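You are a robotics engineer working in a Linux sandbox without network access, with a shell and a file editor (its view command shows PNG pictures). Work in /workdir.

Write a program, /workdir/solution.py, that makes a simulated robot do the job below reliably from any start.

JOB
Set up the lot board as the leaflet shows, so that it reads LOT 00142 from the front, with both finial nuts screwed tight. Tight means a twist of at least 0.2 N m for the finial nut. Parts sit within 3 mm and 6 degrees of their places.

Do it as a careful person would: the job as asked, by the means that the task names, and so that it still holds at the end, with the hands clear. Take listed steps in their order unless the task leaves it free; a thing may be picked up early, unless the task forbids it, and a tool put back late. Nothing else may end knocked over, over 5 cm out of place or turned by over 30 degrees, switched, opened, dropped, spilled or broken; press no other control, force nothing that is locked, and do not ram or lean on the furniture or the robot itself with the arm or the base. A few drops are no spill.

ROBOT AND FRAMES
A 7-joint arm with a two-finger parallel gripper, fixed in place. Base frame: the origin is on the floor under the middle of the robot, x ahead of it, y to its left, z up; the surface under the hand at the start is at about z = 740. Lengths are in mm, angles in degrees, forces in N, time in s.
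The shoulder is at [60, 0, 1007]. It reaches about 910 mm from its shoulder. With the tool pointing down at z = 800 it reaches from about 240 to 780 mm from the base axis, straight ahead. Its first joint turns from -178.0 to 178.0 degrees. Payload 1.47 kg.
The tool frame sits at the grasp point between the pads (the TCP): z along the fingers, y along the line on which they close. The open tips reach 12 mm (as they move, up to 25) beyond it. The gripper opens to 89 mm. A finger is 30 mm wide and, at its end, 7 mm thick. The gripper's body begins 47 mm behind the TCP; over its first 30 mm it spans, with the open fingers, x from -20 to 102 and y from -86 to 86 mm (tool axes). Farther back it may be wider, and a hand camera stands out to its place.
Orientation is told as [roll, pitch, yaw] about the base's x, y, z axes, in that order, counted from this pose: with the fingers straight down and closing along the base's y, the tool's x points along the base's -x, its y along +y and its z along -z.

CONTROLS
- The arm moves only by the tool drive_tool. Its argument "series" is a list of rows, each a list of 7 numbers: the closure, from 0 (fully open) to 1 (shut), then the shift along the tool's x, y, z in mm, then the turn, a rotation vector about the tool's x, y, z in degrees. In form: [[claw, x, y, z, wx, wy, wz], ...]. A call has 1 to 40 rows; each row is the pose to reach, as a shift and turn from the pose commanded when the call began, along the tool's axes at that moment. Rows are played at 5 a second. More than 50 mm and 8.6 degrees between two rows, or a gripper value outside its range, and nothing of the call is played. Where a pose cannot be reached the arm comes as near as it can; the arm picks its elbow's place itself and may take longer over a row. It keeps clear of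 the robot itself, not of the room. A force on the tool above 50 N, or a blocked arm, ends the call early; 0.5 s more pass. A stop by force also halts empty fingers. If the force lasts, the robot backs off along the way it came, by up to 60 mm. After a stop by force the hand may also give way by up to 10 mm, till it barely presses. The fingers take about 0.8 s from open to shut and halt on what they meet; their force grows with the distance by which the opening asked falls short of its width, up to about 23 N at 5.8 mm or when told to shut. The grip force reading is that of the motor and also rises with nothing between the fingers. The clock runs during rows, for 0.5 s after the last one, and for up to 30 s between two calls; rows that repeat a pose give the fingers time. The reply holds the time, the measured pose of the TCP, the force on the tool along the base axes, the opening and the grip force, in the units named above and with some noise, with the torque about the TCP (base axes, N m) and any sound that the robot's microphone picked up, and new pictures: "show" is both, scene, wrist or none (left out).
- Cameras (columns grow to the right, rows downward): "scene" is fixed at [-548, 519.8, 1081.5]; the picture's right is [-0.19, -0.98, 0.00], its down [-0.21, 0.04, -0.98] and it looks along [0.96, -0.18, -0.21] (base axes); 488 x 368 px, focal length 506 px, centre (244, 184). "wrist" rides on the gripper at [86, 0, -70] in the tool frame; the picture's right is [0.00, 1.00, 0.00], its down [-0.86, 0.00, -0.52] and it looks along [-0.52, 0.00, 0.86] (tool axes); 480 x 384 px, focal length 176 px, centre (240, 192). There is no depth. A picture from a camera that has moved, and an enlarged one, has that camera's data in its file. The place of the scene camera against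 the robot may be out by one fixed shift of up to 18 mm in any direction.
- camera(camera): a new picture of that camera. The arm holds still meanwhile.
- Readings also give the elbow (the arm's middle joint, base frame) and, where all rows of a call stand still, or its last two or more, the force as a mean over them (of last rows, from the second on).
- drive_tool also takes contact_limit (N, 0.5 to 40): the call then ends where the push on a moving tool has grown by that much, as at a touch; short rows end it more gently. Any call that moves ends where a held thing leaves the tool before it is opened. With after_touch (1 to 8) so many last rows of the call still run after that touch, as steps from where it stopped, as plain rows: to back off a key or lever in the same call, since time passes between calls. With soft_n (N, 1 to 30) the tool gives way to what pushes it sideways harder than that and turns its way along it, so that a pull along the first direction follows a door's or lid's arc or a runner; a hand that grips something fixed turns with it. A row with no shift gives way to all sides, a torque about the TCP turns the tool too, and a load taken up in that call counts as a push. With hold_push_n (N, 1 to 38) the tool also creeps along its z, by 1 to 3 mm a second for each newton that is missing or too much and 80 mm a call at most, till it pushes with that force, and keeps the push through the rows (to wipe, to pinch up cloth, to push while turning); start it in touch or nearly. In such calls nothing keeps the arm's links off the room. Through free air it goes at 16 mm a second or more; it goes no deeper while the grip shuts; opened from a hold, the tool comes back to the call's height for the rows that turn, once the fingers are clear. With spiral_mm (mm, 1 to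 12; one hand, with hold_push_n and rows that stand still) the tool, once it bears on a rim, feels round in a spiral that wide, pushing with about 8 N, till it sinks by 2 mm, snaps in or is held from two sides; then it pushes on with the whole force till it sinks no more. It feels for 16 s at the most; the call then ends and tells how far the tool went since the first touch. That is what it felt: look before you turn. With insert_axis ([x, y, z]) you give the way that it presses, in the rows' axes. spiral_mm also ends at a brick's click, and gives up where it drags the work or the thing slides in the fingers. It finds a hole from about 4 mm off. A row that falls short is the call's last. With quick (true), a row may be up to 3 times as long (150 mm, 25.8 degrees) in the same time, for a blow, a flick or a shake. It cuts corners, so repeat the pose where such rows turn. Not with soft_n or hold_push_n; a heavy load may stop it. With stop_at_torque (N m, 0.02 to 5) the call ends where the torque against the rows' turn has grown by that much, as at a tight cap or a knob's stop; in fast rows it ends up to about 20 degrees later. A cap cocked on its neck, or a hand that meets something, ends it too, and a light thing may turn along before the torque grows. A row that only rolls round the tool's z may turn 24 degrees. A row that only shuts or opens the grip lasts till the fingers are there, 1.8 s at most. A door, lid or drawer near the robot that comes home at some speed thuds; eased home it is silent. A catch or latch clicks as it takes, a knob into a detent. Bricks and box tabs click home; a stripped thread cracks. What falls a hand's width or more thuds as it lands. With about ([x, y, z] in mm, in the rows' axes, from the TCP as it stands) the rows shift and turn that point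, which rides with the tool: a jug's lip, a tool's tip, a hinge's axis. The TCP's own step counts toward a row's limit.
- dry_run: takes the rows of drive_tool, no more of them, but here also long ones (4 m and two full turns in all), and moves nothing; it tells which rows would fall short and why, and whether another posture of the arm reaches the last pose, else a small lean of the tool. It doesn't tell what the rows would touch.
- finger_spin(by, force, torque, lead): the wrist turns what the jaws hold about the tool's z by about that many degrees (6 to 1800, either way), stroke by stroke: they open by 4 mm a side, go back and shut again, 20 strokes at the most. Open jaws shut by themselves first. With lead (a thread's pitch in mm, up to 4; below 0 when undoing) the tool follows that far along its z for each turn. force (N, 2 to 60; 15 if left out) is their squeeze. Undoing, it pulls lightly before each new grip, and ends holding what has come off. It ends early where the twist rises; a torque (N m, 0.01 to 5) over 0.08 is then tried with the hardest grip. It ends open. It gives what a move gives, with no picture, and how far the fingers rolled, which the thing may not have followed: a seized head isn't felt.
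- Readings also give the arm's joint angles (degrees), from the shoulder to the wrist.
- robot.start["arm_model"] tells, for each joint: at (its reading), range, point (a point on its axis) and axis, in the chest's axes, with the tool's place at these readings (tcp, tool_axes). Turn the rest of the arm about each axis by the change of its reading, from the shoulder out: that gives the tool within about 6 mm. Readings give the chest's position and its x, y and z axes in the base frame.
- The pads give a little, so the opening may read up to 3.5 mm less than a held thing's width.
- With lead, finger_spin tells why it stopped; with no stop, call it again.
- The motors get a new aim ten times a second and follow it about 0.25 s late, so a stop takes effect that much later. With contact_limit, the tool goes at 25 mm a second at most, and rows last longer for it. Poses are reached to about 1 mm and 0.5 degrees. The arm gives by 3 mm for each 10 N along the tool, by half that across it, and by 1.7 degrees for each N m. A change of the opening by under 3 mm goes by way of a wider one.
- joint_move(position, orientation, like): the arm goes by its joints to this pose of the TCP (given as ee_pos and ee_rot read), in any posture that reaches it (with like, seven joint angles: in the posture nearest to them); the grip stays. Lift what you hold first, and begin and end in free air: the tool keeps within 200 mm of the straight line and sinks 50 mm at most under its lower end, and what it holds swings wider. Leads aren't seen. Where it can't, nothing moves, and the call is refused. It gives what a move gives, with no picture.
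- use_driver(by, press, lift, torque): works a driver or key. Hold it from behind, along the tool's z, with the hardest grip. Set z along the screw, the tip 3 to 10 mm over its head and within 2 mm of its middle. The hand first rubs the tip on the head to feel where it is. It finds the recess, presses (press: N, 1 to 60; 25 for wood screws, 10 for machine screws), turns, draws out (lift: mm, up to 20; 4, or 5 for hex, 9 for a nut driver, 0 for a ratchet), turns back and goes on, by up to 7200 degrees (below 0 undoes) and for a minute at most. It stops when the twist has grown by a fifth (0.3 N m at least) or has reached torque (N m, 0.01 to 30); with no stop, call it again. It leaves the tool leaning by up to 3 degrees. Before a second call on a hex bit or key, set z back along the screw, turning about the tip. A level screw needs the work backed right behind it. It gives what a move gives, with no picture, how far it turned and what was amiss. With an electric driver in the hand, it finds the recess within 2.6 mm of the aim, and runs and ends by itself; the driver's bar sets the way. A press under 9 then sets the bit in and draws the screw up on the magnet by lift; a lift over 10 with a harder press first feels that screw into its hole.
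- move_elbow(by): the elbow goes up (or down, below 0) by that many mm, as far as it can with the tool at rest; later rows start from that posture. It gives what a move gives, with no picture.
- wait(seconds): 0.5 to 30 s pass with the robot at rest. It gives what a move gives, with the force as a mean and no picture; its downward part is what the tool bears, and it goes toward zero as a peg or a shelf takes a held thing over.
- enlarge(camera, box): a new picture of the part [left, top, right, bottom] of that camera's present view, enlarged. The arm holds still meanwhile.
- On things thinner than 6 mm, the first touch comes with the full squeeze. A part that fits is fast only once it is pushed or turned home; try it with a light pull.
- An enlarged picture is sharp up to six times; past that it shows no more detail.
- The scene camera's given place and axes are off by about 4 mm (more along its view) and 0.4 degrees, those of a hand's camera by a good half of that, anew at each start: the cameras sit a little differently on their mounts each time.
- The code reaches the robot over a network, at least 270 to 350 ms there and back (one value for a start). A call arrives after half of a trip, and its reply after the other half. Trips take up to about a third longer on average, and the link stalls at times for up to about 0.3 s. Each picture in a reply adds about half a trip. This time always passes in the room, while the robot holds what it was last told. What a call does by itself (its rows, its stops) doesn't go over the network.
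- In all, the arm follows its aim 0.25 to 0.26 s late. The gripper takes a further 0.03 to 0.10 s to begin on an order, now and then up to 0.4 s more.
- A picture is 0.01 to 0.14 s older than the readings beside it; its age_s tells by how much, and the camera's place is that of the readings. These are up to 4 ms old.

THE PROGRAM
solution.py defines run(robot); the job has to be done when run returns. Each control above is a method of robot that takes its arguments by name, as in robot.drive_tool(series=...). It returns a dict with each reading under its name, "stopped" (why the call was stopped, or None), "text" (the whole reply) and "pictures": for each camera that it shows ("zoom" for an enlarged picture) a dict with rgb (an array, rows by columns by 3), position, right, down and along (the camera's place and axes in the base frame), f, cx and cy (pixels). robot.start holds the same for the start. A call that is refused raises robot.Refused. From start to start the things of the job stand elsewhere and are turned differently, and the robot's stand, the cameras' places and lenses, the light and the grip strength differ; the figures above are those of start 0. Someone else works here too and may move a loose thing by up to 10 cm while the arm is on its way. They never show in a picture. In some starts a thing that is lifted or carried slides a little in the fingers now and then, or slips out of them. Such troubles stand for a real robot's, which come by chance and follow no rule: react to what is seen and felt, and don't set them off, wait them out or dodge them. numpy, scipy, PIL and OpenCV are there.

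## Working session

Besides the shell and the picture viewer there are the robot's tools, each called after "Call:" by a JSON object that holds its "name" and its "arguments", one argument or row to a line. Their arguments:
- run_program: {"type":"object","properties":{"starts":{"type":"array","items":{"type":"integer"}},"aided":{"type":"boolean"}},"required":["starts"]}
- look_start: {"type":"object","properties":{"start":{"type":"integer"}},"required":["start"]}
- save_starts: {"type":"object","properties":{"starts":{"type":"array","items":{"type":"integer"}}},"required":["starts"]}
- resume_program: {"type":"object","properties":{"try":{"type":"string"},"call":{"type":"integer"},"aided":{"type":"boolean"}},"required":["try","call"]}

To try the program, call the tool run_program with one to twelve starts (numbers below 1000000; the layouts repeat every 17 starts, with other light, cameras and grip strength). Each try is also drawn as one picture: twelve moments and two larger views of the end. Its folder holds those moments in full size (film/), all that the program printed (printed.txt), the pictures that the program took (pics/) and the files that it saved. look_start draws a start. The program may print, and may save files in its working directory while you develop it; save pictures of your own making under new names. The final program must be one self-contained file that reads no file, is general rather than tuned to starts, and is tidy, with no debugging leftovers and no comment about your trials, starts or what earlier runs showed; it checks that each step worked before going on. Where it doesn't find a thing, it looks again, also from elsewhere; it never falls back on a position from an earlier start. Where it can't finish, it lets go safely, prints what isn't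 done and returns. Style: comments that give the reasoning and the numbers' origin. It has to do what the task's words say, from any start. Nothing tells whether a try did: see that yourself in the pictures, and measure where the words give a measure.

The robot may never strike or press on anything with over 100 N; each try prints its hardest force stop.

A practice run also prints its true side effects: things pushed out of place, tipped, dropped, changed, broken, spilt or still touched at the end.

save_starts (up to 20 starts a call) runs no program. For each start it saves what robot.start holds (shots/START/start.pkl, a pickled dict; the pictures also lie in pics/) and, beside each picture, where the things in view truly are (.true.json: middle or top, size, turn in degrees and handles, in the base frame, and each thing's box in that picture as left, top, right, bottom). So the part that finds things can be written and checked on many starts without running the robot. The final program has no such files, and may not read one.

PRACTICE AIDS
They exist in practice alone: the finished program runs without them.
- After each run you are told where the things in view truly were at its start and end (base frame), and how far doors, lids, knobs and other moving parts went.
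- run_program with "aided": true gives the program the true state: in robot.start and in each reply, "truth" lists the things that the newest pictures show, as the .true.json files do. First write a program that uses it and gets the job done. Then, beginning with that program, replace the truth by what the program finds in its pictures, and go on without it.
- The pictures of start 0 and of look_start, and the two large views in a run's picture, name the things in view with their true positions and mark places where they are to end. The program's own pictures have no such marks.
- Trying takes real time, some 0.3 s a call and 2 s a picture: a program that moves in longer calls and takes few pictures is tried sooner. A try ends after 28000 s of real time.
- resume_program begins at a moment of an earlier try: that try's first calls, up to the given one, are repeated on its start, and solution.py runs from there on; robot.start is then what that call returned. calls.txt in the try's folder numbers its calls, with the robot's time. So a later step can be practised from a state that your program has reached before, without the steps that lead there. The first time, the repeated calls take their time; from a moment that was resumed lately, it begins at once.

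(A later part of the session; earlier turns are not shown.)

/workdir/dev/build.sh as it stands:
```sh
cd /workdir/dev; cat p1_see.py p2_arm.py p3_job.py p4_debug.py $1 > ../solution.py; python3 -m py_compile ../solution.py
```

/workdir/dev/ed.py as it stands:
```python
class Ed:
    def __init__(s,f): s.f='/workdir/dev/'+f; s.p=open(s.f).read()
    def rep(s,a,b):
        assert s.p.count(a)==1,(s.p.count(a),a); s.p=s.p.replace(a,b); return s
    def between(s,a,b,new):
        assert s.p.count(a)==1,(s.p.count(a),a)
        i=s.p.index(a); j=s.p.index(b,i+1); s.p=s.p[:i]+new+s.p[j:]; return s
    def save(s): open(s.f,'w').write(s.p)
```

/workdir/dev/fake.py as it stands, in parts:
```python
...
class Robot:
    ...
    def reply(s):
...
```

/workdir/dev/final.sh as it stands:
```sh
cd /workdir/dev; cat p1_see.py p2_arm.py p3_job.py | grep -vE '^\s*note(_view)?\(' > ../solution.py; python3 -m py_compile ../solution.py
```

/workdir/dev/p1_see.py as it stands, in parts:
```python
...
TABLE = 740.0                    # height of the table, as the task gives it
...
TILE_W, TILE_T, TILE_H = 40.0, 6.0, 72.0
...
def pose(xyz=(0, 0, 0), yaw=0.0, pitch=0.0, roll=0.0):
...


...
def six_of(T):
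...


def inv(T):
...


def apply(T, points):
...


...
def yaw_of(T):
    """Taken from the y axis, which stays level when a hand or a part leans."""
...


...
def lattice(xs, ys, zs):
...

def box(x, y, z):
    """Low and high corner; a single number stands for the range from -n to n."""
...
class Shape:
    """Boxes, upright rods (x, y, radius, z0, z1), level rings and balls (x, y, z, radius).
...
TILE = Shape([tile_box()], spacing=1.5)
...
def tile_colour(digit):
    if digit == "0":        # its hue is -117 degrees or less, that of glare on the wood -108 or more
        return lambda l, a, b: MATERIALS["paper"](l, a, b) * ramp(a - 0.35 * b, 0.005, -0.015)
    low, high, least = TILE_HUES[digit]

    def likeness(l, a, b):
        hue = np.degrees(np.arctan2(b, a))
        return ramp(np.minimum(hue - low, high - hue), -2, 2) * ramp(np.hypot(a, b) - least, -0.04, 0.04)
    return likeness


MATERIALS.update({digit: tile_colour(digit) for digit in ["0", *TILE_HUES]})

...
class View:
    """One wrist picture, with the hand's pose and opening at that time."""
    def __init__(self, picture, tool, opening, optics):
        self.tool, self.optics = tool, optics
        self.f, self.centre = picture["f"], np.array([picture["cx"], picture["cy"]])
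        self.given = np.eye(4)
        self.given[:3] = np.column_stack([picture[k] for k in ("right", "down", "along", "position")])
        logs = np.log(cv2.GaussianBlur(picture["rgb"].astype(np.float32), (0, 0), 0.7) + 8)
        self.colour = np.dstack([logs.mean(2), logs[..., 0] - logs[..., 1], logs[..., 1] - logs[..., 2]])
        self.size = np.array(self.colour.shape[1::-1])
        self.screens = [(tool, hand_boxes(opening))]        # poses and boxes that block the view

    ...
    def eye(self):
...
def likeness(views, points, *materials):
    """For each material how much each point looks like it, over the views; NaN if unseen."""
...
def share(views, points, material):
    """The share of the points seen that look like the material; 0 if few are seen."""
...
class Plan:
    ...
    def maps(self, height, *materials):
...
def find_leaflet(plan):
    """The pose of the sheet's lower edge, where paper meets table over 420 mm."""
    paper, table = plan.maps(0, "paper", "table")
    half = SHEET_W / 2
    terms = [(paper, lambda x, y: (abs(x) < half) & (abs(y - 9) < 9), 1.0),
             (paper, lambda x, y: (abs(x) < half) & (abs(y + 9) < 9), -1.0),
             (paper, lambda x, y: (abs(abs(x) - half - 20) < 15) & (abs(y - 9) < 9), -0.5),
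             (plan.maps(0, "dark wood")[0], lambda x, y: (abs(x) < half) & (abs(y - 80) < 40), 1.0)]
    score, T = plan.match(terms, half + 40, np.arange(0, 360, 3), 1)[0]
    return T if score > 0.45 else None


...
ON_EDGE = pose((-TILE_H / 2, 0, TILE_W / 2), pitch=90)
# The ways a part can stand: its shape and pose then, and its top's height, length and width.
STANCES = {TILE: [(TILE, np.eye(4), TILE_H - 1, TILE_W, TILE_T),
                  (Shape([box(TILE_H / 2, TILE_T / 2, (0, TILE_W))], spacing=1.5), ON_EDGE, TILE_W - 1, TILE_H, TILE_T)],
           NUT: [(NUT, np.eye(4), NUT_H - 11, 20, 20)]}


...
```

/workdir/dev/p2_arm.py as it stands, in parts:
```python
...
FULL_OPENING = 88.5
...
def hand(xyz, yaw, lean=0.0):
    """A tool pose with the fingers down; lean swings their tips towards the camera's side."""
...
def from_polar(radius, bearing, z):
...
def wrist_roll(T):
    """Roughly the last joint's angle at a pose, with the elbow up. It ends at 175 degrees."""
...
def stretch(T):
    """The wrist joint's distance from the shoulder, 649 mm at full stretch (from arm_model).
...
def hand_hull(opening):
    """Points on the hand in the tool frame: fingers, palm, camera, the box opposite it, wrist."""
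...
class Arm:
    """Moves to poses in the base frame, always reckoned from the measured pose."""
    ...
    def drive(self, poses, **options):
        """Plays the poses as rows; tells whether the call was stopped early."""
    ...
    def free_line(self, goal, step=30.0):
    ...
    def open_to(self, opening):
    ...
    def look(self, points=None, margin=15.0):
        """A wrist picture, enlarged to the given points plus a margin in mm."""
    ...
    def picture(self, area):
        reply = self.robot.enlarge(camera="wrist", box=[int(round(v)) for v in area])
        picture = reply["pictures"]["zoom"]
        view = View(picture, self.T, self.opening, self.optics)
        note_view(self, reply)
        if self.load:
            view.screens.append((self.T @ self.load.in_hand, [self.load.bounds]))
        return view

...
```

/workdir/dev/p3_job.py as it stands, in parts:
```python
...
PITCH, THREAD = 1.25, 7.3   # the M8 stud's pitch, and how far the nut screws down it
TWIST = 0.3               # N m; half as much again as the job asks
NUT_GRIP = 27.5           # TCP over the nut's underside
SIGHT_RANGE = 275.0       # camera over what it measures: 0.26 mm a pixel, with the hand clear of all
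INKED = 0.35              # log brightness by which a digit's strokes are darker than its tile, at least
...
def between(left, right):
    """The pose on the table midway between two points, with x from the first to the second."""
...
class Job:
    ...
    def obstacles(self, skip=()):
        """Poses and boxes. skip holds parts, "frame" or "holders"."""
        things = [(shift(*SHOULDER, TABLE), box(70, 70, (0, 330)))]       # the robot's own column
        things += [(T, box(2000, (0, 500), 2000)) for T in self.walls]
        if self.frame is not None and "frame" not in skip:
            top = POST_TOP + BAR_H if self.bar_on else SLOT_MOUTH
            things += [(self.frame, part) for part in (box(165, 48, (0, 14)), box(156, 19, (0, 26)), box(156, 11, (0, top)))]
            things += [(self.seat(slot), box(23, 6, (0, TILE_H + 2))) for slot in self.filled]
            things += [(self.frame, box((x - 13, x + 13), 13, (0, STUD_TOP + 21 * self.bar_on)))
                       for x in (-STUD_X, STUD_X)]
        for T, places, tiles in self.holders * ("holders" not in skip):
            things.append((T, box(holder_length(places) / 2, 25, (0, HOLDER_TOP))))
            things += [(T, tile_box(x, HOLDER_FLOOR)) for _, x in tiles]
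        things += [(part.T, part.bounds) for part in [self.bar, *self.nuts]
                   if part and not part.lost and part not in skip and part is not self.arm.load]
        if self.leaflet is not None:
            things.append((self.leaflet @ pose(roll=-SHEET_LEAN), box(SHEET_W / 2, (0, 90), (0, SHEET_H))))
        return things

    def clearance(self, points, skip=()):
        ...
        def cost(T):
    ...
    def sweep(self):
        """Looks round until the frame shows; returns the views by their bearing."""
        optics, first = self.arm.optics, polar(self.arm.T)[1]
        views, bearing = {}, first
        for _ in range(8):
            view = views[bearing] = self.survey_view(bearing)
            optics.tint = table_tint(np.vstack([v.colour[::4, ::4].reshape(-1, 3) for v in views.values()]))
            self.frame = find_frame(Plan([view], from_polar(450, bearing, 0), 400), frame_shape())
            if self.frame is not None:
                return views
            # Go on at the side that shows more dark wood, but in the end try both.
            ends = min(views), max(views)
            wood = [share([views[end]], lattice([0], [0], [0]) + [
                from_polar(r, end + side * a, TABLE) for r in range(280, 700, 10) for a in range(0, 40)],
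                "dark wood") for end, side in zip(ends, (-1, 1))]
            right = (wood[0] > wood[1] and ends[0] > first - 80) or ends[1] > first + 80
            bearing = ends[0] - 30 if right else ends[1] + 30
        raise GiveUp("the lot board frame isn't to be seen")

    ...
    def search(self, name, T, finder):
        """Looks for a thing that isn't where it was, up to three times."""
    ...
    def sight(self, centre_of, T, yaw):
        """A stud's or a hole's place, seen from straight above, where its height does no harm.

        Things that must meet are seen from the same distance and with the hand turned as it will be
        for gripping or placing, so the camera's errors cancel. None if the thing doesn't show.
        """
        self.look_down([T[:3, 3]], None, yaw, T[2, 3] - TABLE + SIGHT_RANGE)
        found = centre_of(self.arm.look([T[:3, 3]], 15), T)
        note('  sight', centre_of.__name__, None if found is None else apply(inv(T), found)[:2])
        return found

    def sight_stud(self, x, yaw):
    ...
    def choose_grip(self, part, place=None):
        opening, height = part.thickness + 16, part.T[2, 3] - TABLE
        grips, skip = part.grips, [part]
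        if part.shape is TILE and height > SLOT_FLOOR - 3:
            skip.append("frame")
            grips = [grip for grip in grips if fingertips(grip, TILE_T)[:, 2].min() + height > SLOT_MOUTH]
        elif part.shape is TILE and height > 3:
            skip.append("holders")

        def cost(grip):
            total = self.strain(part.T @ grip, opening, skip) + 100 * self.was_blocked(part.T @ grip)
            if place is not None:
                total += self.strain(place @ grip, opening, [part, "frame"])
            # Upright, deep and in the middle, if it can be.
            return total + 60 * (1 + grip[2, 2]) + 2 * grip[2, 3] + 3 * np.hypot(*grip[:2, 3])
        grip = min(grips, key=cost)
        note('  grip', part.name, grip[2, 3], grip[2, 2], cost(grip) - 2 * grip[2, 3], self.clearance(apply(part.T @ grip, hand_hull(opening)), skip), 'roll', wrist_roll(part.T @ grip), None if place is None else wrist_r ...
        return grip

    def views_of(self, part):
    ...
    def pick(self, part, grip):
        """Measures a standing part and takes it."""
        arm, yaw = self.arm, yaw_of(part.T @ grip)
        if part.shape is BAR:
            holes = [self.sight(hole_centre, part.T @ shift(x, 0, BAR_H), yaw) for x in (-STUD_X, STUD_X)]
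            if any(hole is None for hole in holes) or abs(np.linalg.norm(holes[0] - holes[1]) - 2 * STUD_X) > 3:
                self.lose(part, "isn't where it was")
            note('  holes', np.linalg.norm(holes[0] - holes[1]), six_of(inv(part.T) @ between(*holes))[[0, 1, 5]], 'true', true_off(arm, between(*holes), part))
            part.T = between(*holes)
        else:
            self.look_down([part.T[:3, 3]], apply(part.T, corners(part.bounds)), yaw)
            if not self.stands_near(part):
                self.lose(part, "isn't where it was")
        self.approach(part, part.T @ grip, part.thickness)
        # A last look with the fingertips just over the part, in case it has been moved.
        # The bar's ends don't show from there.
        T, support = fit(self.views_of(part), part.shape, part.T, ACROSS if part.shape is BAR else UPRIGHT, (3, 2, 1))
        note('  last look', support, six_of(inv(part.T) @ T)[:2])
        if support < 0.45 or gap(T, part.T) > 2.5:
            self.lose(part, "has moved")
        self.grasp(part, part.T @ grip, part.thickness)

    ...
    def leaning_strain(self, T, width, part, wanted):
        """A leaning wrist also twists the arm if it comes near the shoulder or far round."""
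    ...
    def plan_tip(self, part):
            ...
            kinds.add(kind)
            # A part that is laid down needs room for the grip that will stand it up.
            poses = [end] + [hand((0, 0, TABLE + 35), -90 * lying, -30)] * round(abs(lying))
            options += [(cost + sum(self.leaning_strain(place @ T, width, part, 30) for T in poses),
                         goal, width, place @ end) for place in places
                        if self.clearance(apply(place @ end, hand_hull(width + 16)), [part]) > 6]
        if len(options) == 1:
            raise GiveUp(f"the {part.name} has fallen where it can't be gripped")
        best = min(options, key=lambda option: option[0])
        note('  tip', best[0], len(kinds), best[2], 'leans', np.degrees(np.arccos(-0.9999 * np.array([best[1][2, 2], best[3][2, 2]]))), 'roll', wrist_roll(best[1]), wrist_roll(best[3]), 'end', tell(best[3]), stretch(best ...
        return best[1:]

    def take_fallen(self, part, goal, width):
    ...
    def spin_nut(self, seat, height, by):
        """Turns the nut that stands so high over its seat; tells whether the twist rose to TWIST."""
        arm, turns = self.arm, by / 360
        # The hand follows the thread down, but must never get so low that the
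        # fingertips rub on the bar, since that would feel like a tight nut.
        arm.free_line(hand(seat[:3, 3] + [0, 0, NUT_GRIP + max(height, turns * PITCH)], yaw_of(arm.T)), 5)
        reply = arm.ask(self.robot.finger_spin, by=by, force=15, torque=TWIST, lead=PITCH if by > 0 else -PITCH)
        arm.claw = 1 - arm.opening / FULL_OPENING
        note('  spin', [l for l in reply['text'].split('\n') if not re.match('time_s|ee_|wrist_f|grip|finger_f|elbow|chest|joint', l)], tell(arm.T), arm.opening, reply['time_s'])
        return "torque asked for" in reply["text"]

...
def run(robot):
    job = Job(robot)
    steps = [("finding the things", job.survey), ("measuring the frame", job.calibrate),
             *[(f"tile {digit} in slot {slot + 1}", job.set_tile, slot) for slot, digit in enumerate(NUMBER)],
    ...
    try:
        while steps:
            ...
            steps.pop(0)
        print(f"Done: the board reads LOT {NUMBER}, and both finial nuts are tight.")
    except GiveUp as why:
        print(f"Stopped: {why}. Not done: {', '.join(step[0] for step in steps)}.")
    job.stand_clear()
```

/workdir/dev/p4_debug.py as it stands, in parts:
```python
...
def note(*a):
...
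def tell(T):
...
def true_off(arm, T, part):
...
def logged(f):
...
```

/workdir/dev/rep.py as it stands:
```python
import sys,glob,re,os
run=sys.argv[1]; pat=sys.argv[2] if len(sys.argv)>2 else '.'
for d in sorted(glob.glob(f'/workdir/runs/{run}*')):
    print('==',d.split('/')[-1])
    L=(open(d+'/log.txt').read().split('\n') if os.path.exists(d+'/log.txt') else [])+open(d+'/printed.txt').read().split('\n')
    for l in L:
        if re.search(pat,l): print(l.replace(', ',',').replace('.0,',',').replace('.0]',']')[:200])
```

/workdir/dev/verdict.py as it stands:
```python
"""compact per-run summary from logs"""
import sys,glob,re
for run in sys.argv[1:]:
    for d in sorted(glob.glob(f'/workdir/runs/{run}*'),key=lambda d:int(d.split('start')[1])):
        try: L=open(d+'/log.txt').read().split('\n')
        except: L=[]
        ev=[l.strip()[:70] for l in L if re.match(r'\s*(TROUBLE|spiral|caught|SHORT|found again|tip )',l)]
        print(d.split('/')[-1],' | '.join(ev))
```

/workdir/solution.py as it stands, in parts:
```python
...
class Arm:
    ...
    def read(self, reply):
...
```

```bash
cd /workdir; sh dev/final.sh; python3 dev/verdict.py 059 | cut -c1-420; python3 dev/rep.py 059_start158 'sight|studs|aim|lowered|spiral|spin|pressed|frame|held|reads|borne' | tail -52 | cut -c1-230
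```

```text
059_start152 TROUBLE the finial nut slipped out of the fingers [483.3, 298.5, 966.4
059_start153 TROUBLE the finial nut has moved [516.5, 50.1, 808.3, -120.1] 781.8
059_start154 spiral 6.1 [-0.8, -1.8, 0.2] stopped in row 3: it sank and bears again | spiral 8.03 [1.8, 3.3, -2.0] stopped in row 3: it sank and bears again
059_start155 TROUBLE the finial nut has moved [205.4, 443.3, 807.3, 29.9] 765.4
059_start156 TROUBLE the header bar slipped out of the fingers [275.3, 279.1, 796.8
059_start157 
059_start158 
059_start159 spiral 6.41 [-1.3, 0.7, 0.4] stopped in row 3: it sank and bears again
059_start160 
059_start161 spiral 8.02 [2.0, -1.2, -0.7] stopped in row 3: it sank and bears agai | TROUBLE the finial nut slipped out of the fingers [466.8, -271.8, 962. | tip 131.95 2 26.0 leans [20.89, 3.19] roll 31.69 61.91 end [387.09, -1 | tip 5.42 1 26.0 leans [30.01, 50.56] roll 57.08 -77.75 end [361.25, -3 | spiral 7.3 [-0.5, 0.2, 0.4] stopped in row 3: it sank and bears again,
059_start162 
059_start163 TROUBLE the finial nut has moved [87.8, 537.5, 808.0, 30.1] 518.5
  aim False [[-0.13,0.02],[-0.2,-0.06]]
  lowered 23.8 [[0.26,0.57],[0.19,0.49]] [-0.4,-0.9,0.2] [-0.03,0.05,-0.01]
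  pressed -0.3 [-0.2,0.5,0.1]
  frame [418.65,315.04,740,140.43] 0.75 [-0.96,0.64,-0.02]
  aim False [[0.35,0.07],[0.28,-0.02]]
  lowered 24.5 [[-0.52,0.36],[-0.37,0.54]] [-0.2,1.4,-1] [0.01,0.02,0]
  pressed -0.2 [0.2,-0.1,1.4]
  reads 0 1.32
  reads 0 1.35
  reads 1 0.87
  reads 4 0.87
  reads 2 0.77
  sight stud_centre [0.42,-1.94]
  sight stud_centre [0.55,0.06]
  studs 284.14 [0.48,-0.94,0.4]
  sight hole_centre [-0.7,-0.7]
  sight hole_centre [-0.6,0.8]
  frame [419.54,315.96,740,140.39] 0.9 [-0.59,-0.34,-0.45]
  aim False [[-0.86,-0.54],[-0.12,0.37]]
  lowered 35.3 [[0.59,0.39],[-0.23,-0.63]] [-0.7,0.7,-0.6] [-0.05,-0.01,-0.05]
  borne 0.04
  lowered 0.1
  pressed -0.3 [0.5,-0.1,-0.1]
  sight stud_centre [-0.3,0.14]
  held finial nut -0.22 0.99 far -0.34 1.0 25.5 true None
  frame [419.92,316.53,740,140.45] 0.94 [-0.22,-1.16,-0.39]
  held finial nut 0.44 0.96 far 0.39 0.93 25.5 true None
  aim False [[-0.06,-0.17]]
  lowered 7.6 [[-0.1,0.4]] [-1.6,-0.3,0.1] [0.01,-0.05,-0.02]
  spin ['mean force: [-0.35,-0.08,-0.12]','ft_torque: [-0.02,-0.03,-0.01]','fingers rolled: 720.0','strokes: 5'] [528.7,226.5,899.1,141] 39.7 621.2
  spin ['mean force: [-0.01,0.08,0.11]','ft_torque: [0.02,0.01,0.02]','fingers rolled: 720.0','strokes: 6'] [528.4,226.6,895.9,140.5] 38.8 672.1
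  spin ['mean force: [-0.19,0.01,-0.2]','ft_torque: [0.03,0,-0.01]','fingers rolled: 720.0','strokes: 6'] [529,225.9,893.9,140.3] 38.8 723.1
  spin ['mean force: [-0.12,0.16,0.15]','ft_torque: [0,0.04,0]','fingers rolled: 720.0','strokes: 8'] [528.1,225.7,895.5,-71] 39.2 790.5
  spin ['mean force: [0.11,0.07,0.23]','ft_torque: [-0.03,-0.01,-0.04]','fingers rolled: 473.0','strokes: 8'] [527.9,225.1,894.7,86.6] 39.6 855.9
  spin ['mean force: [0.02,-0.09,0.02]','ft_torque: [0,0.01,-0.01]','fingers rolled: 571.0','strokes: 9'] [527.8,226.8,895.7,-95.9] 38.7 938.6
  pressed -0.3 [0.1,-0.1,0.2]
  spin ['mean force: [-0.1,-0.1,0.12]','ft_torque: [-0.01,0.03,-0.02]','fingers rolled: 720.0','strokes: 5'] [527.1,224.2,895.5,84.9] 38.8 1000.1
  spin ['mean force: [0.24,-0.23,-0.05]','ft_torque: [0.03,0,0.01]','fingers rolled: 720.0','strokes: 6'] [526.2,224.3,895.5,84] 38.8 1059.8
  spin ['mean force: [0.21,0.04,0.04]','ft_torque: [0.01,0.02,0.02]','fingers rolled: 574.0','strokes: 9','stopped: the twist at the wrist rose to the torque asked for'] [524.9,222.5,896.3,-131] 38.8 
  pressed -0.4 [0,0.7,1.5]
  sight stud_centre [0.18,-0.08]
  held finial nut -0.3 1.0 far -0.43 0.99 25.7 true None
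  frame [416.24,313.85,740,139.45] 1.0 [0.42,3.57,-1.38]
  held finial nut -0.21 0.99 far -0.18 0.99 25.7 true None
  aim False [[0.2,-0.04]]
  lowered 7.4 [[-0.48,0.25]] [0.1,0.1,-0.1] [-0.01,0.01,-0.03]
  spin ['mean force: [-0.22,0.14,0.08]','ft_torque: [0,0.02,0]','fingers rolled: 720.0','strokes: 5'] [307.9,406.2,899.3,139] 39.5 1249.2
  spin ['mean force: [0.05,-0.03,-0.23]','ft_torque: [0,0.03,0.02]','fingers rolled: 720.0','strokes: 5'] [308.4,406.1,896.9,138.9] 38.6 1298.9
  spin ['mean force: [0.1,0.15,0.27]','ft_torque: [0.02,-0.01,-0.02]','fingers rolled: 720.0','strokes: 5'] [308.9,405.8,893.8,138.4] 38.6 1348.4
  spin ['mean force: [0.19,-0.26,0.07]','ft_torque: [-0.03,-0.01,-0.01]','fingers rolled: 11.0','strokes: 2','stopped: the twist at the wrist rose to the torque asked for'] [307.5,406.8,896,115.5] 38.
  pressed -0.1 [0.5,-0.3,1.2]
Done: the board reads LOT 00142,and both finial nuts are tight.
```

View /workdir/runs/059_start158/film.png

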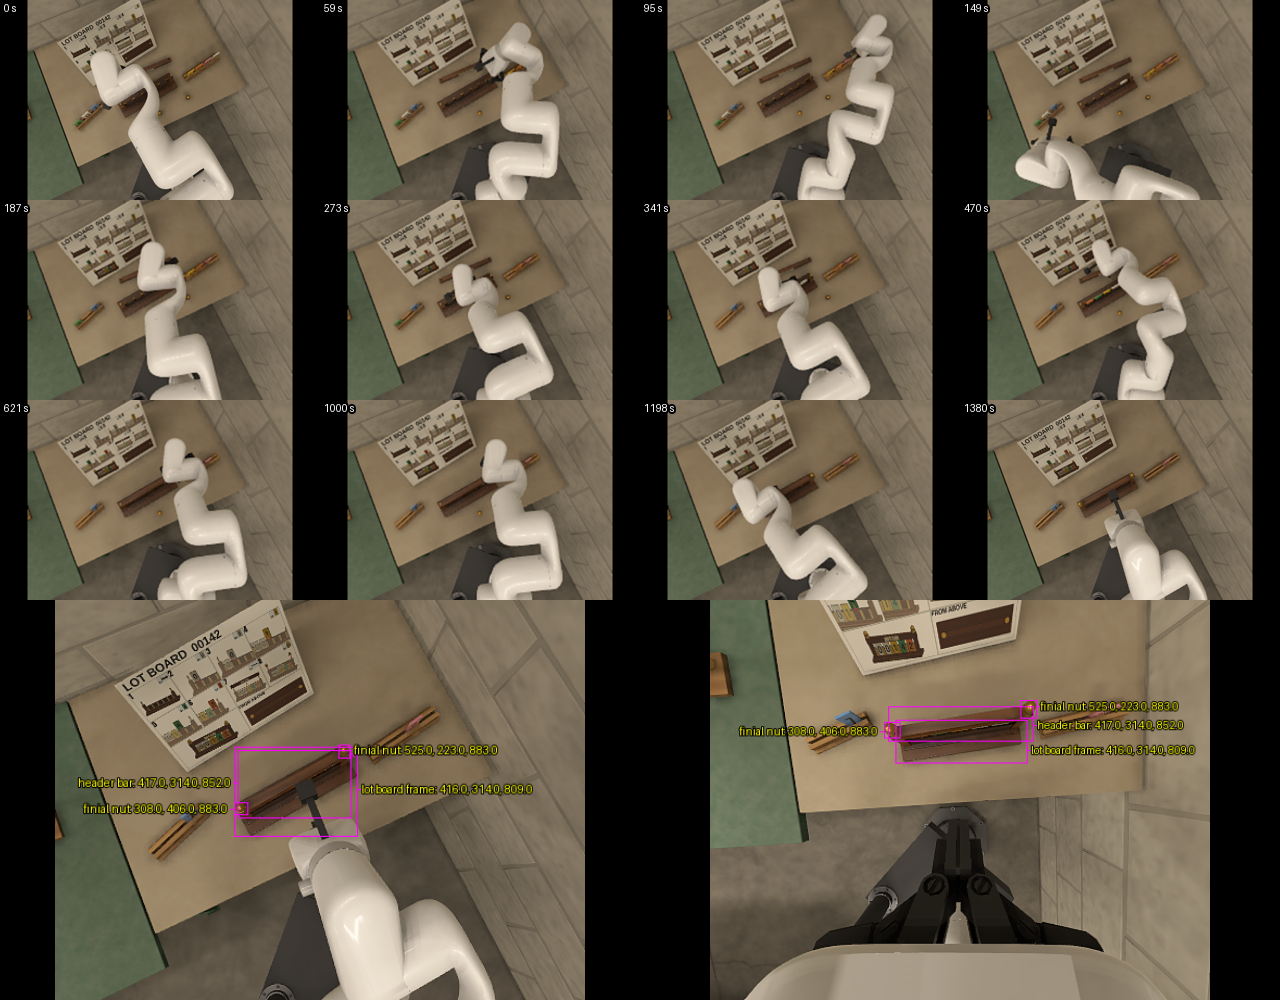

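```bash
cd /workdir; cat > dev/t41.py <<'EOF'
import glob,re,collections
C=collections.Counter()
for f in sorted(glob.glob('/workdir/runs/0[2-6]*_start*/log.txt')):
    seq=[]
    for l in open(f):
        if l.startswith('  spin'):
            m=re.search(r"fingers rolled: ([-\d.]+)', 'strokes: (\d+)'",l)
            if not m: continue
            ok='torque asked' in l
            seq.append(f"{float(m[1]):.0f}/{m[2]}"+('!' if ok else '')+('' if ok or 'stopped' not in l else '?'))
            if ok:
                C[len(seq)]+=1
                if len(seq)>4: print(f.split('/')[-2],' '.join(seq))
                seq=[]
    if seq: print(f.split('/')[-2],'UNFINISHED',' '.join(seq))
print(sorted(C.items()))
EOF
python3 dev/t41.py; grep -n 'spin' runs/059_start158/log.txt | sed -n 3,9p | cut -c1-330; grep -h gripped runs/059_start158/log.txt | tail -3
```

```text
034_start95 720/5 720/5 720/5 720/5 669/8 720/8 564/8 720/5 517/5!
034_start95 720/5 720/5 720/5 562/7 526/8!
038_start107 720/5 720/5 720/5 349/8 59/4!
038_start109 720/5 720/5 720/5 403/7 720/7 122/3!
039_start118 720/5 720/5 720/5 523/8 213/7!
039_start123 720/5 720/5 720/5 720/5 720/6 618/7 720/6 427/8!
044_start133 720/5 720/5 720/5 490/8 79/4!
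044_start139 720/5 720/5 720/5 720/5 521/7 720/9 694/6!
044_start139 720/5 720/5 720/5 720/8 303/4!
048_start146 720/5 720/5 720/5 649/9 1/2!
059_start155 720/5 720/5 720/5 349/8 1/2!
059_start158 720/5 720/6 720/6 720/8 473/8 571/9 720/5 720/6 574/9!
059_start160 720/5 720/5 720/5 367/7 383/5!
059_start163 720/5 720/5 720/5 720/5 720/8 720/5 720/5 686/6!
[(4, 168), (5, 8), (6, 1), (7, 1), (8, 2), (9, 2)]
97:  spin ['mean force: [-0.19, 0.01, -0.2]', 'ft_torque: [0.03, 0.0, -0.01]', 'fingers rolled: 720.0', 'strokes: 6'] [529.0, 225.9, 893.9, 140.3] 38.8 723.1
98:  spin ['mean force: [-0.12, 0.16, 0.15]', 'ft_torque: [0.0, 0.04, 0.0]', 'fingers rolled: 720.0', 'strokes: 8'] [528.1, 225.7, 895.5, -71.0] 39.2 790.5
99:  spin ['mean force: [0.11, 0.07, 0.23]', 'ft_torque: [-0.03, -0.01, -0.04]', 'fingers rolled: 473.0', 'strokes: 8'] [527.9, 225.1, 894.7, 86.6] 39.6 855.9
100:  spin ['mean force: [0.02, -0.09, 0.02]', 'ft_torque: [0.0, 0.01, -0.01]', 'fingers rolled: 571.0', 'strokes: 9'] [527.8, 226.8, 895.7, -95.9] 38.7 938.6
102:  spin ['mean force: [-0.1, -0.1, 0.12]', 'ft_torque: [-0.01, 0.03, -0.02]', 'fingers rolled: 720.0', 'strokes: 5'] [527.1, 224.2, 895.5, 84.9] 38.8 1000.1
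103:  spin ['mean force: [0.24, -0.23, -0.05]', 'ft_torque: [0.03, 0.0, 0.01]', 'fingers rolled: 720.0', 'strokes: 6'] [526.2, 224.3, 895.5, 84.0] 38.8 1059.8
104:  spin ['mean force: [0.21, 0.04, 0.04]', 'ft_torque: [0.01, 0.02, 0.02]', 'fingers rolled: 574.0', 'strokes: 9', 'stopped: the twist at the wrist rose to the torque asked for'] [524.9, 222.5, 896.3, -131.0] 38.8 1135.0
  gripped 22.0 [0.24, -0.16, 0.1, 0.1, -0.2, 0.14] [0.8, 1.0, -0.7]
  gripped 25.5 [0.07, -0.49, 0.8, -0.1, -0.2, -0.2] [0.0, 0.6, -1.1]
  gripped 25.7 [-0.18, 0.07, -0.2, -0.1, 0.2, -0.1] [-1.2, 0.3, -0.4]
```

```bash
cd /workdir; grep -n finger_spin runs/059_start158/calls.txt; cat > dev/e10.py <<'EOF'


def trial(robot):
    arm = Arm(robot)
    arm.claw = 1 - arm.opening / FULL_OPENING
    here = arm.T
    print('at', tell(here), arm.reply['joint angles'])

    def twist(n, step, closure=0):
        arm.open_to(closure)
        print(' opening', arm.opening, arm.reply['finger_force'])
        out = []
        T0 = arm.T
        for k in range(1, n + 1):
            goal = T0 @ pose(yaw=step * k)
            arm.drive([goal] * 3)
            out.append((round(six_of(inv(T0) @ arm.T)[5]), arm.reply['ft_torque'][2]))
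        print(' ', out, arm.reply['wrist_force'])
        arm.open_to(36)

    for dz in (0, -1.5, 3):
        arm.free_line(hand((*here[:2, 3], 893.5 + dz), yaw_of(here)), 5)
        print('dz', dz)
        twist(12, 6)
    arm.free_line(hand((*here[:2, 3], 893.5), yaw_of(here)), 5)
    print('undo')
    twist(14, -2)


run = logged(trial)
EOF
sh dev/build.sh e10.py
```

```text
258:258 621.2 s finger_spin
260:260 672.1 s finger_spin
262:262 723.1 s finger_spin
264:264 790.5 s finger_spin
266:266 855.9 s finger_spin
268:268 938.6 s finger_spin
277:277 1000.1 s finger_spin
279:279 1059.8 s finger_spin
281:281 1135.0 s finger_spin
320:320 1249.2 s finger_spin
322:322 1298.9 s finger_spin
324:324 1348.4 s finger_spin
326:326 1362.0 s finger_spin
```

Call:
{"name": "resume_program", "arguments": {
  "try": "059_start158",
  "call": 264
}}

```text
start 158: the program ran to its end; ended at 893 s after 62 calls; force stops 0; side effects: none; picture: runs/060_start158/film.png
truly, at the start (base frame, mm): lot board frame middle [419.0, 316.0, 809.0], turned 141.0 degrees; number zero tile middle [206.0, 569.0, 782.0], turned -25.0 degrees; number zero tile middle [738.0, 41.0, 782.0], turned -35.0 degrees; number one tile middle [601.0, 139.0, 782.0], turned -35.0 degrees; number four tile middle [155.0, 592.0, 782.0], turned -25.0 degrees; number two tile middle [647.0, 106.0, 782.0], turned -35.0 degrees; header bar middle [544.0, 377.0, 754.0], turned -45.0 degrees; finial nut middle [347.0, 220.0, 757.0], turned -157.0 degrees; finial nut middle [479.0, 106.0, 757.0], turned -156.0 degrees; number seven tile middle [256.0, 545.0, 782.0], turned -25.0 degrees; leaflet middle [590.0, 567.0, 873.0], turned -36.0 degrees; tile holder middle [206.0, 569.0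, 752.0], turned -25.0 degrees
truly, at the end (base frame, mm): lot board frame middle [419.0, 316.0, 809.0], turned 141.0 degrees; header bar middle [420.0, 315.0, 852.0], turned 141.0 degrees; finial nut middle [347.0, 220.0, 757.0], turned -157.0 degrees; finial nut middle [529.0, 226.0, 883.0], turned -47.0 degrees; tile holder middle [669.0, 90.0, 752.0], turned -35.0 degrees; number nine tile middle [692.0, 74.0, 782.0], turned -35.0 degrees; leaflet middle [590.0, 567.0, 873.0], turned -36.0 degrees; number seven tile middle [256.0, 545.0, 782.0], turned -25.0 degrees
at [528.2        226.         895.5        -71.00209437] [23.8, 13.9, 2.3, 111.7, -1.4, 54.6, -82.1]
dz 0
 opening 25.7 28.6
  [(5, 0.11), (12, 0.03), (18, 0.01), (24, 0.26), (30, 0.16), (36, 0.15), (42, 0.06), (48, -0.06), (53, 0.21), (60, 0.11), (66, 0.17), (72, 0.08)] [0.2, 0.0, -0.4]
dz -1.5
 opening 25.6 27.6
  [(6, 0.13), (12, 0.09), (18, -0.03), (23, 0.28), (30, 0.26), (36, 0.17), (42, 0.11), (48, -0.03), (54, 0.2), (60, 0.14), (66, 0.16), (72, 0.07)] [0.7, -0.3, -0.3]
dz 3
 opening 25.6 28.1
  [(6, 0.16), (12, 0.08), (18, -0.1), (23, 0.13), (30, 0.29), (36, 0.13), (42, 0.06), (48, -0.02), (54, 0.13), (60, 0.23), (66, 0.14), (72, 0.1)] [4.0, -2.7, 0.6]
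undo
 opening 25.7 27.3
  [(-2, -0.02), (-4, 0.02), (-6, -0.11), (-8, -0.21), (-10, -0.27), (-12, -0.3), (-14, -0.24), (-16, -0.24), (-18, -0.25), (-20, -0.16), (-22, -0.16), (-24, -0.14), (-26, -0.14), (-28, -0.11)] [-5.7, -3.2, -0.5]
```

```bash
cd /workdir/dev; python3 - <<'EOF'
from ed import Ed
e=Ed('p3_job.py')
e.rep('''TWIST = 0.3               # N m; half as much again as the job asks
''','''TWIST = 0.3               # N m; half as much again as the job asks
LEAST_TWIST = 0.25        # N m; what the job asks plus 2.5 times the wrist's noise
''')
e.rep('''tells whether the twist rose to TWIST."""
        arm, turns = self.arm, by / 360
''','''tells whether it has got tight."""
        arm, turns = self.arm, by / 360
        # If the thread is used up and the fingers still go round, the pads slip on the nut. That
        # calls for the hardest grip, with which smooth pads may still fall just short of TWIST.
        force, twist = (15, TWIST) if height > -2 else (30, LEAST_TWIST)
''')
e.rep('by=by, force=15, torque=TWIST, lead','by=by, force=force, torque=twist, lead')
e.save()
EOF
cd ..; sh dev/final.sh
cat > dev/lint.py <<'EOF'
import ast,re
src=open('/workdir/solution.py').read(); tree=ast.parse(src)
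for i,l in enumerate(src.split('\n'),1):
    if len(l)>120: print('long',i,len(l),l.strip()[:70])
    if l.rstrip()!=l: print('trail',i)
    if re.search(r'note|debug|truth|trial|\bruns?\b|start \d|open\(',l): print('word',i,l.strip()[:110])
for f in ast.walk(tree):
    if isinstance(f,ast.FunctionDef):
        st={n.id for n in ast.walk(f) if isinstance(n,ast.Name) and isinstance(n.ctx,ast.Store)}|{a.arg for a in f.args.args}
        ld={n.id for n in ast.walk(f) if isinstance(n,ast.Name) and isinstance(n.ctx,ast.Load)}
        u=st-ld-{'_','self'}
        if u: print('unused in',f.name,u)
names=[n.name for n in ast.walk(tree) if isinstance(n,(ast.FunctionDef,ast.ClassDef))]+[t.id for n in tree.body if isinstance(n,ast.Assign) for t in ast.walk(n) if isinstance(t,ast.Name) and isinstance(t.ctx,ast.Store)]
for n in set(names):
    if len(re.findall(r'\b'+n+r'\b',src))<2: print('never used',n)
at={n.attr for n in ast.walk(tree) if isinstance(n,ast.Attribute) and isinstance(n.ctx,ast.Store)}-{n.attr for n in ast.walk(tree) if isinstance(n,ast.Attribute) and isinstance(n.ctx,ast.Load)}
print('attrs unread',at, len(src.split('\n')),'lines')
EOF
python3 dev/lint.py
```

```text
word 514 The bands start 9 mm out, as side faces show there when seen at a slant.
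long 724 121 (Shape([box(TILE_H / 2, TILE_T / 2, (0, TILE_W))], spacing=1.5), ON_ED
long 1216 125 things += [(self.frame, part) for part in (box(165, 48, (0, 14)), box(
word 2208 def run(robot):
unused in find_leaflet {'table'}
unused in likeness {'l'}
unused in pick {'arm'}
never used run
attrs unread {'tool'} 2222 lines
```

```bash
cd /workdir/dev; python3 - <<'EOF'
from ed import Ed
e=Ed('p1_see.py')
e.rep('''STANCES = {TILE: [(TILE, np.eye(4), TILE_H - 1, TILE_W, TILE_T),
                  (Shape([box(TILE_H / 2, TILE_T / 2, (0, TILE_W))], spacing=1.5), ON_EDGE, TILE_W - 1, TILE_H, TILE_T)],
''','''STANCES = {TILE: [(TILE, np.eye(4), TILE_H - 1, TILE_W, TILE_T),
                  (Shape([box(TILE_H / 2, TILE_T / 2, (0, TILE_W))], spacing=1.5),
                   ON_EDGE, TILE_W - 1, TILE_H, TILE_T)],
''')
e.rep('''    paper, table = plan.maps(0, "paper", "table")
''','''    paper = plan.maps(0, "paper")[0]
''')
e.rep('''    def likeness(l, a, b):
''','''    def in_range(_, a, b):
''').rep('''    return likeness


''','''    return in_range


''')
e.rep('self.tool, self.optics = tool, optics','self.optics = optics')
e.save()
e=Ed('p3_job.py')
e.rep('''            things += [(self.frame, part) for part in (box(165, 48, (0, 14)), box(156, 19, (0, 26)), box(156, 11, (0, top)))]
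''','''            things += [(self.frame, box(x, y, (0, z))) for x, y, z in ((165, 48, 14), (156, 19, 26), (156, 11, top))]
''')
e.rep('''        arm, yaw = self.arm, yaw_of(part.T @ grip)
''','''        yaw = yaw_of(part.T @ grip)
''').rep("true_off(arm, between(*holes), part)","true_off(self.arm, between(*holes), part)")
e.rep('''        grip = min(grips, key=cost)
        note('  grip', part.name, grip[2, 3], grip[2, 2], cost(grip) - 2 * grip[2, 3], self.clearance(apply(part.T @ grip, hand_hull(opening)), skip), 'roll', wrist_roll(part.T @ grip), None if place is None else wrist_roll(place @ grip))
        return grip
''','''        return min(grips, key=cost)
''')
e.rep('''        found = centre_of(self.arm.look([T[:3, 3]], 15), T)
        note('  sight', centre_of.__name__, None if found is None else apply(inv(T), found)[:2])
        return found
''','''        return centre_of(self.arm.look([T[:3, 3]], 15), T)
''')
e.rep('''        best = min(options, key=lambda option: option[0])
        note('  tip', best[0], len(kinds), best[2], 'leans', np.degrees(np.arccos(-0.9999 * np.array([best[1][2, 2], best[3][2, 2]]))), 'roll', wrist_roll(best[1]), wrist_roll(best[3]), 'end', tell(best[3]), stretch(best[3]), self.leaning_strain(best[3], best[2], part, 30))
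        return best[1:]
''','''        note('  tip', min(option[0] for option in options), len(kinds))
        return min(options, key=lambda option: option[0])[1:]
''')
e.rep('''            wood = [share([views[end]], lattice([0], [0], [0]) + [
                from_polar(r, end + side * a, TABLE) for r in range(280, 700, 10) for a in range(0, 40)],
                "dark wood") for end, side in zip(ends, (-1, 1))]
''','''            wood = [share([views[end]], np.array([from_polar(r, end + side * a, TABLE)
                                                  for r in range(280, 700, 10) for a in range(40)]), "dark wood")
                    for end, side in zip(ends, (-1, 1))]
''')
e.save()
e=Ed('p2_arm.py')
e.rep('''        view = View(picture, self.T, self.opening, self.optics)
        note_view''','''        view = View(reply["pictures"]["zoom"], self.T, self.opening, self.optics)
        note_view''').rep('''        picture = reply["pictures"]["zoom"]
''','')
e.save()
EOF
grep -n '\.tool\b' p1_see.py p2_arm.py p3_job.py p4_debug.py; sed -i 's/v.rgb=c\[.rgb.\]; v.tag/v.tool=e["tool"]; &/' util.py; cd ..; sh dev/final.sh; python3 dev/lint.py; grep -n '#' solution.py | grep -iE 'seen in|was found|showed|tried|earlier|test|practice' ; cat dev/p1_see.py | tail -3; python3 - <<'EOF'
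import re
s=open('/workdir/solution.py').read()
print([m.start() for m in re.finditer(r'\n\n\n\n',s)], re.findall(r'\n[^\n]+\n\n# -{10}[^\n]*',s))
EOF
```

```text
word 514 The bands start 9 mm out, as side faces show there when seen at a slant.
word 2205 def run(robot):
never used run
attrs unread set() 2219 lines
462:CELL = 3.0      # mm; a quarter of the narrowest band that a template tests
        return T
    height = apply(square, shape.hull)[:, 2].min() - TABLE
    return shift(z=-height) @ square if height < 3 else square
[] ["\nfrom scipy.spatial.transform import Rotation\n\n# ---------------------------------------------------------------- the job's parts", '\n    return shift(z=-height) @ square if height < 3 else square\n\n# ---------------------------------------------------------------- the arm']
```

```bash
cd /workdir/dev; python3 - <<'EOF'
from ed import Ed
e=Ed('p2_arm.py'); e.p='\n'+e.p; e.save()
e=Ed('p3_job.py')
e.rep('''    except GiveUp as why:
        print(f"Stopped''','''    except Exception as why:        # whatever has ended the job, the hand must still let go safely
        print(f"Stopped''')
e.save()
EOF
cd ..; sh dev/build.sh
```

```text
(no output)
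```

Call:
{"name": "run_program", "arguments": {
  "starts": [158,163,139,123,95,109]
}}

```text
start 158: the program ran to its end; ended at 1103 s after 328 calls; force stops 0; side effects: none; picture: runs/061_start158/film.png
truly, at the start (base frame, mm): lot board frame middle [419.0, 316.0, 809.0], turned 141.0 degrees; number zero tile middle [206.0, 569.0, 782.0], turned -25.0 degrees; number zero tile middle [738.0, 41.0, 782.0], turned -35.0 degrees; number one tile middle [601.0, 139.0, 782.0], turned -35.0 degrees; number four tile middle [155.0, 592.0, 782.0], turned -25.0 degrees; number two tile middle [647.0, 106.0, 782.0], turned -35.0 degrees; header bar middle [544.0, 377.0, 754.0], turned -45.0 degrees; finial nut middle [347.0, 220.0, 757.0], turned -157.0 degrees; finial nut middle [479.0, 106.0, 757.0], turned -156.0 degrees; number seven tile middle [256.0, 545.0, 782.0], turned -25.0 degrees; leaflet middle [590.0, 567.0, 873.0], turned -36.0 degrees; tile holder middle [206.0, 569.0, 752.0], turned -25.0 degrees
truly, at the end (base frame, mm): lot board frame middle [418.0, 316.0, 809.0], turned 141.0 degrees; header bar middle [419.0, 315.0, 852.0], turned 141.0 degrees; finial nut middle [308.0, 406.0, 883.0], turned 162.0 degrees; finial nut middle [528.0, 226.0, 883.0], turned -45.0 degrees
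Done: the board reads LOT 00142, and both finial nuts are tight.

start 163: the program ran to its end; ended at 1261 s after 381 calls; force stops 0; side effects: none; picture: runs/061_start163/film.png
truly, at the start (base frame, mm): lot board frame middle [345.0, 434.0, 809.0], turned -61.0 degrees; number zero tile middle [110.0, 660.0, 782.0], turned -69.0 degrees; number zero tile middle [631.0, 111.0, 782.0], turned -68.0 degrees; number one tile middle [569.0, 267.0, 782.0], turned -68.0 degrees; number four tile middle [90.0, 713.0, 782.0], turned -69.0 degrees; number two tile middle [590.0, 215.0, 782.0], turned -68.0 degrees; header bar middle [247.0, 329.0, 754.0], turned 138.0 degrees; finial nut middle [87.0, 539.0, 757.0], turned -12.0 degrees; finial nut middle [437.0, 167.0, 757.0], turned 157.0 degrees; number nine tile middle [610.0, 163.0, 782.0], turned -68.0 degrees; tile holder middle [600.0, 189.0, 752.0], turned -68.0 degrees
truly, at the end (base frame, mm): lot board frame middle [344.0, 434.0, 809.0], turned -62.0 degrees; number zero tile middle [320.0, 477.0, 800.0], turned -62.0 degrees; number zero tile middle [296.0, 522.0, 800.0], turned -62.0 degrees; number one tile middle [344.0, 433.0, 800.0], turned -62.0 degrees; number four tile middle [368.0, 390.0, 800.0], turned -62.0 degrees; number two tile middle [392.0, 345.0, 800.0], turned -62.0 degrees; header bar middle [345.0, 434.0, 852.0], turned -62.0 degrees; finial nut middle [277.0, 558.0, 883.0], turned 61.0 degrees; finial nut middle [412.0, 309.0, 883.0], turned -55.0 degrees
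Trying again: the finial nut slipped out of the fingers.
Done: the board reads LOT 00142, and both finial nuts are tight.

start 139: the program ran to its end; ended at 1225 s after 334 calls; force stops 0; side effects: none; picture: runs/061_start139/film.png
truly, at the start (base frame, mm): lot board frame middle [356.0, 376.0, 809.0], turned -41.0 degrees; number zero tile middle [291.0, 623.0, 782.0], turned -49.0 degrees; number zero tile middle [657.0, 129.0, 782.0], turned -26.0 degrees; number one tile middle [505.0, 202.0, 782.0], turned -26.0 degrees; number four tile middle [255.0, 666.0, 782.0], turned -49.0 degrees; number two tile middle [556.0, 178.0, 782.0], turned -26.0 degrees; header bar middle [276.0, 279.0, 754.0], turned -52.0 degrees; finial nut middle [111.0, 414.0, 757.0], turned 115.0 degrees; finial nut middle [470.0, 90.0, 757.0], turned 137.0 degrees; leaflet middle [621.0, 475.0, 873.0], turned -27.0 degrees; number nine tile middle [606.0, 154.0, 782.0], turned -26.0 degrees; tile holder middle [581.0, 166.0, 752.0], turned -26.0 degrees; number seven tile middle [328.0, 581.0, 782.0], turned -49.0 degrees; tile holder middle [291.0, 623.0, 752.0], turned -49.0 degrees
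truly, at the end (base frame, mm): lot board frame middle [355.0, 375.0, 809.0], turned -41.0 degrees; number zero tile middle [318.0, 408.0, 800.0], turned -41.0 degrees; number zero tile middle [280.0, 442.0, 800.0], turned -41.0 degrees; number one tile middle [355.0, 376.0, 800.0], turned -41.0 degrees; number four tile middle [393.0, 342.0, 800.0], turned -41.0 degrees; number two tile middle [430.0, 310.0, 800.0], turned -41.0 degrees; header bar middle [356.0, 376.0, 852.0], turned -41.0 degrees; finial nut middle [249.0, 469.0, 883.0], turned -35.0 degrees; finial nut middle [462.0, 281.0, 883.0], turned -114.0 degrees
Done: the board reads LOT 00142, and both finial nuts are tight.

start 123: the program ran to its end; ended at 1499 s after 441 calls; force stops 0; side effects: none; picture: runs/061_start123/film.png
truly, at the start (base frame, mm): lot board frame middle [465.0, 274.0, 809.0], turned -46.0 degrees; number zero tile middle [300.0, 553.0, 782.0], turned -56.0 degrees; number zero tile middle [754.0, -49.0, 782.0], turned -34.0 degrees; number one tile middle [615.0, 46.0, 782.0], turned -34.0 degrees; number four tile middle [269.0, 599.0, 782.0], turned -56.0 degrees; number two tile middle [662.0, 15.0, 782.0], turned -34.0 degrees; header bar middle [388.0, 155.0, 754.0], turned 153.0 degrees; finial nut middle [186.0, 375.0, 757.0], turned 150.0 degrees; finial nut middle [500.0, -49.0, 757.0], turned 170.0 degrees; number seven tile middle [332.0, 506.0, 782.0], turned -56.0 degrees; leaflet middle [589.0, 386.0, 873.0], turned -46.0 degrees; tile holder middle [300.0, 553.0, 752.0], turned -56.0 degrees
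truly, at the end (base frame, mm): lot board frame middle [464.0, 274.0, 809.0], turned -45.0 degrees; number zero tile middle [428.0, 309.0, 800.0], turned -45.0 degrees; number zero tile middle [393.0, 344.0, 800.0], turned -46.0 degrees; number one tile middle [464.0, 274.0, 800.0], turned -45.0 degrees; number four tile middle [499.0, 238.0, 800.0], turned -45.0 degrees; number two tile middle [533.0, 203.0, 800.0], turned -45.0 degrees; header bar middle [464.0, 273.0, 852.0], turned -46.0 degrees; finial nut middle [364.0, 375.0, 883.0], turned 11.0 degrees; finial nut middle [563.0, 172.0, 883.0], turned -72.0 degrees
Trying again: the tile 0 slipped out of the fingers.
Trying again: the header bar slipped out of the fingers.
Done: the board reads LOT 00142, and both finial nuts are tight.

start 95: the program ran to its end; ended at 1032 s after 319 calls; force stops 0; side effects: none; picture: runs/061_start95/film.png
truly, at the start (base frame, mm): lot board frame middle [345.0, 434.0, 809.0], turned -61.0 degrees; number zero tile middle [110.0, 660.0, 782.0], turned -69.0 degrees; number zero tile middle [631.0, 111.0, 782.0], turned -68.0 degrees; number one tile middle [569.0, 267.0, 782.0], turned -68.0 degrees; number four tile middle [90.0, 713.0, 782.0], turned -69.0 degrees; number two tile middle [590.0, 215.0, 782.0], turned -68.0 degrees; header bar middle [247.0, 329.0, 754.0], turned 138.0 degrees; finial nut middle [87.0, 539.0, 757.0], turned -12.0 degrees; finial nut middle [437.0, 167.0, 757.0], turned 157.0 degrees; number seven tile middle [130.0, 608.0, 782.0], turned -69.0 degrees; tile holder middle [110.0, 660.0, 752.0], turned -69.0 degrees
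truly, at the end (base frame, mm): lot board frame middle [344.0, 434.0, 809.0], turned -62.0 degrees; number zero tile middle [320.0, 478.0, 800.0], turned -62.0 degrees; number zero tile middle [297.0, 522.0, 800.0], turned -62.0 degrees; number one tile middle [344.0, 433.0, 800.0], turned -62.0 degrees; number four tile middle [367.0, 389.0, 800.0], turned -62.0 degrees; number two tile middle [391.0, 346.0, 800.0], turned -62.0 degrees; header bar middle [345.0, 433.0, 852.0], turned -62.0 degrees; finial nut middle [277.0, 559.0, 883.0], turned 60.0 degrees; finial nut middle [411.0, 308.0, 883.0], turned -132.0 degrees
Done: the board reads LOT 00142, and both finial nuts are tight.

start 109: the program ran to its end; ended at 1551 s after 531 calls; force stops 0; side effects: none; picture: runs/061_start109/film.png
truly, at the start (base frame, mm): lot board frame middle [334.0, 440.0, 809.0], turned -58.0 degrees; number zero tile middle [65.0, 629.0, 782.0], turned -13.0 degrees; number zero tile middle [537.0, 93.0, 782.0], turned -55.0 degrees; number one tile middle [439.0, 230.0, 782.0], turned -55.0 degrees; number four tile middle [11.0, 642.0, 782.0], turned -13.0 degrees; number two tile middle [472.0, 184.0, 782.0], turned -55.0 degrees; header bar middle [207.0, 403.0, 754.0], turned 133.0 degrees; finial nut middle [-1.0, 466.0, 757.0], turned -65.0 degrees; finial nut middle [337.0, 221.0, 757.0], turned 43.0 degrees; number nine tile middle [504.0, 138.0, 782.0], turned -55.0 degrees; tile holder middle [488.0, 161.0, 752.0], turned -55.0 degrees; leaflet middle [549.0, 521.0, 873.0], turned -41.0 degrees
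truly, at the end (base frame, mm): lot board frame middle [333.0, 440.0, 809.0], turned -58.0 degrees; number zero tile middle [307.0, 482.0, 800.0], turned -58.0 degrees; number zero tile middle [281.0, 524.0, 800.0], turned -58.0 degrees; number one tile middle [334.0, 439.0, 800.0], turned -59.0 degrees; number four tile middle [360.0, 397.0, 800.0], turned -58.0 degrees; number two tile middle [386.0, 354.0, 800.0], turned -58.0 degrees; header bar middle [334.0, 440.0, 852.0], turned -58.0 degrees; finial nut middle [259.0, 561.0, 883.0], turned 121.0 degrees; finial nut middle [408.0, 319.0, 883.0], turned 134.0 degrees
Trying again: the tile 0 slipped out of the fingers.
Trying again: the tile 0 slipped out of the fingers.
Done: the board reads LOT 00142, and both finial nuts are tight.
```

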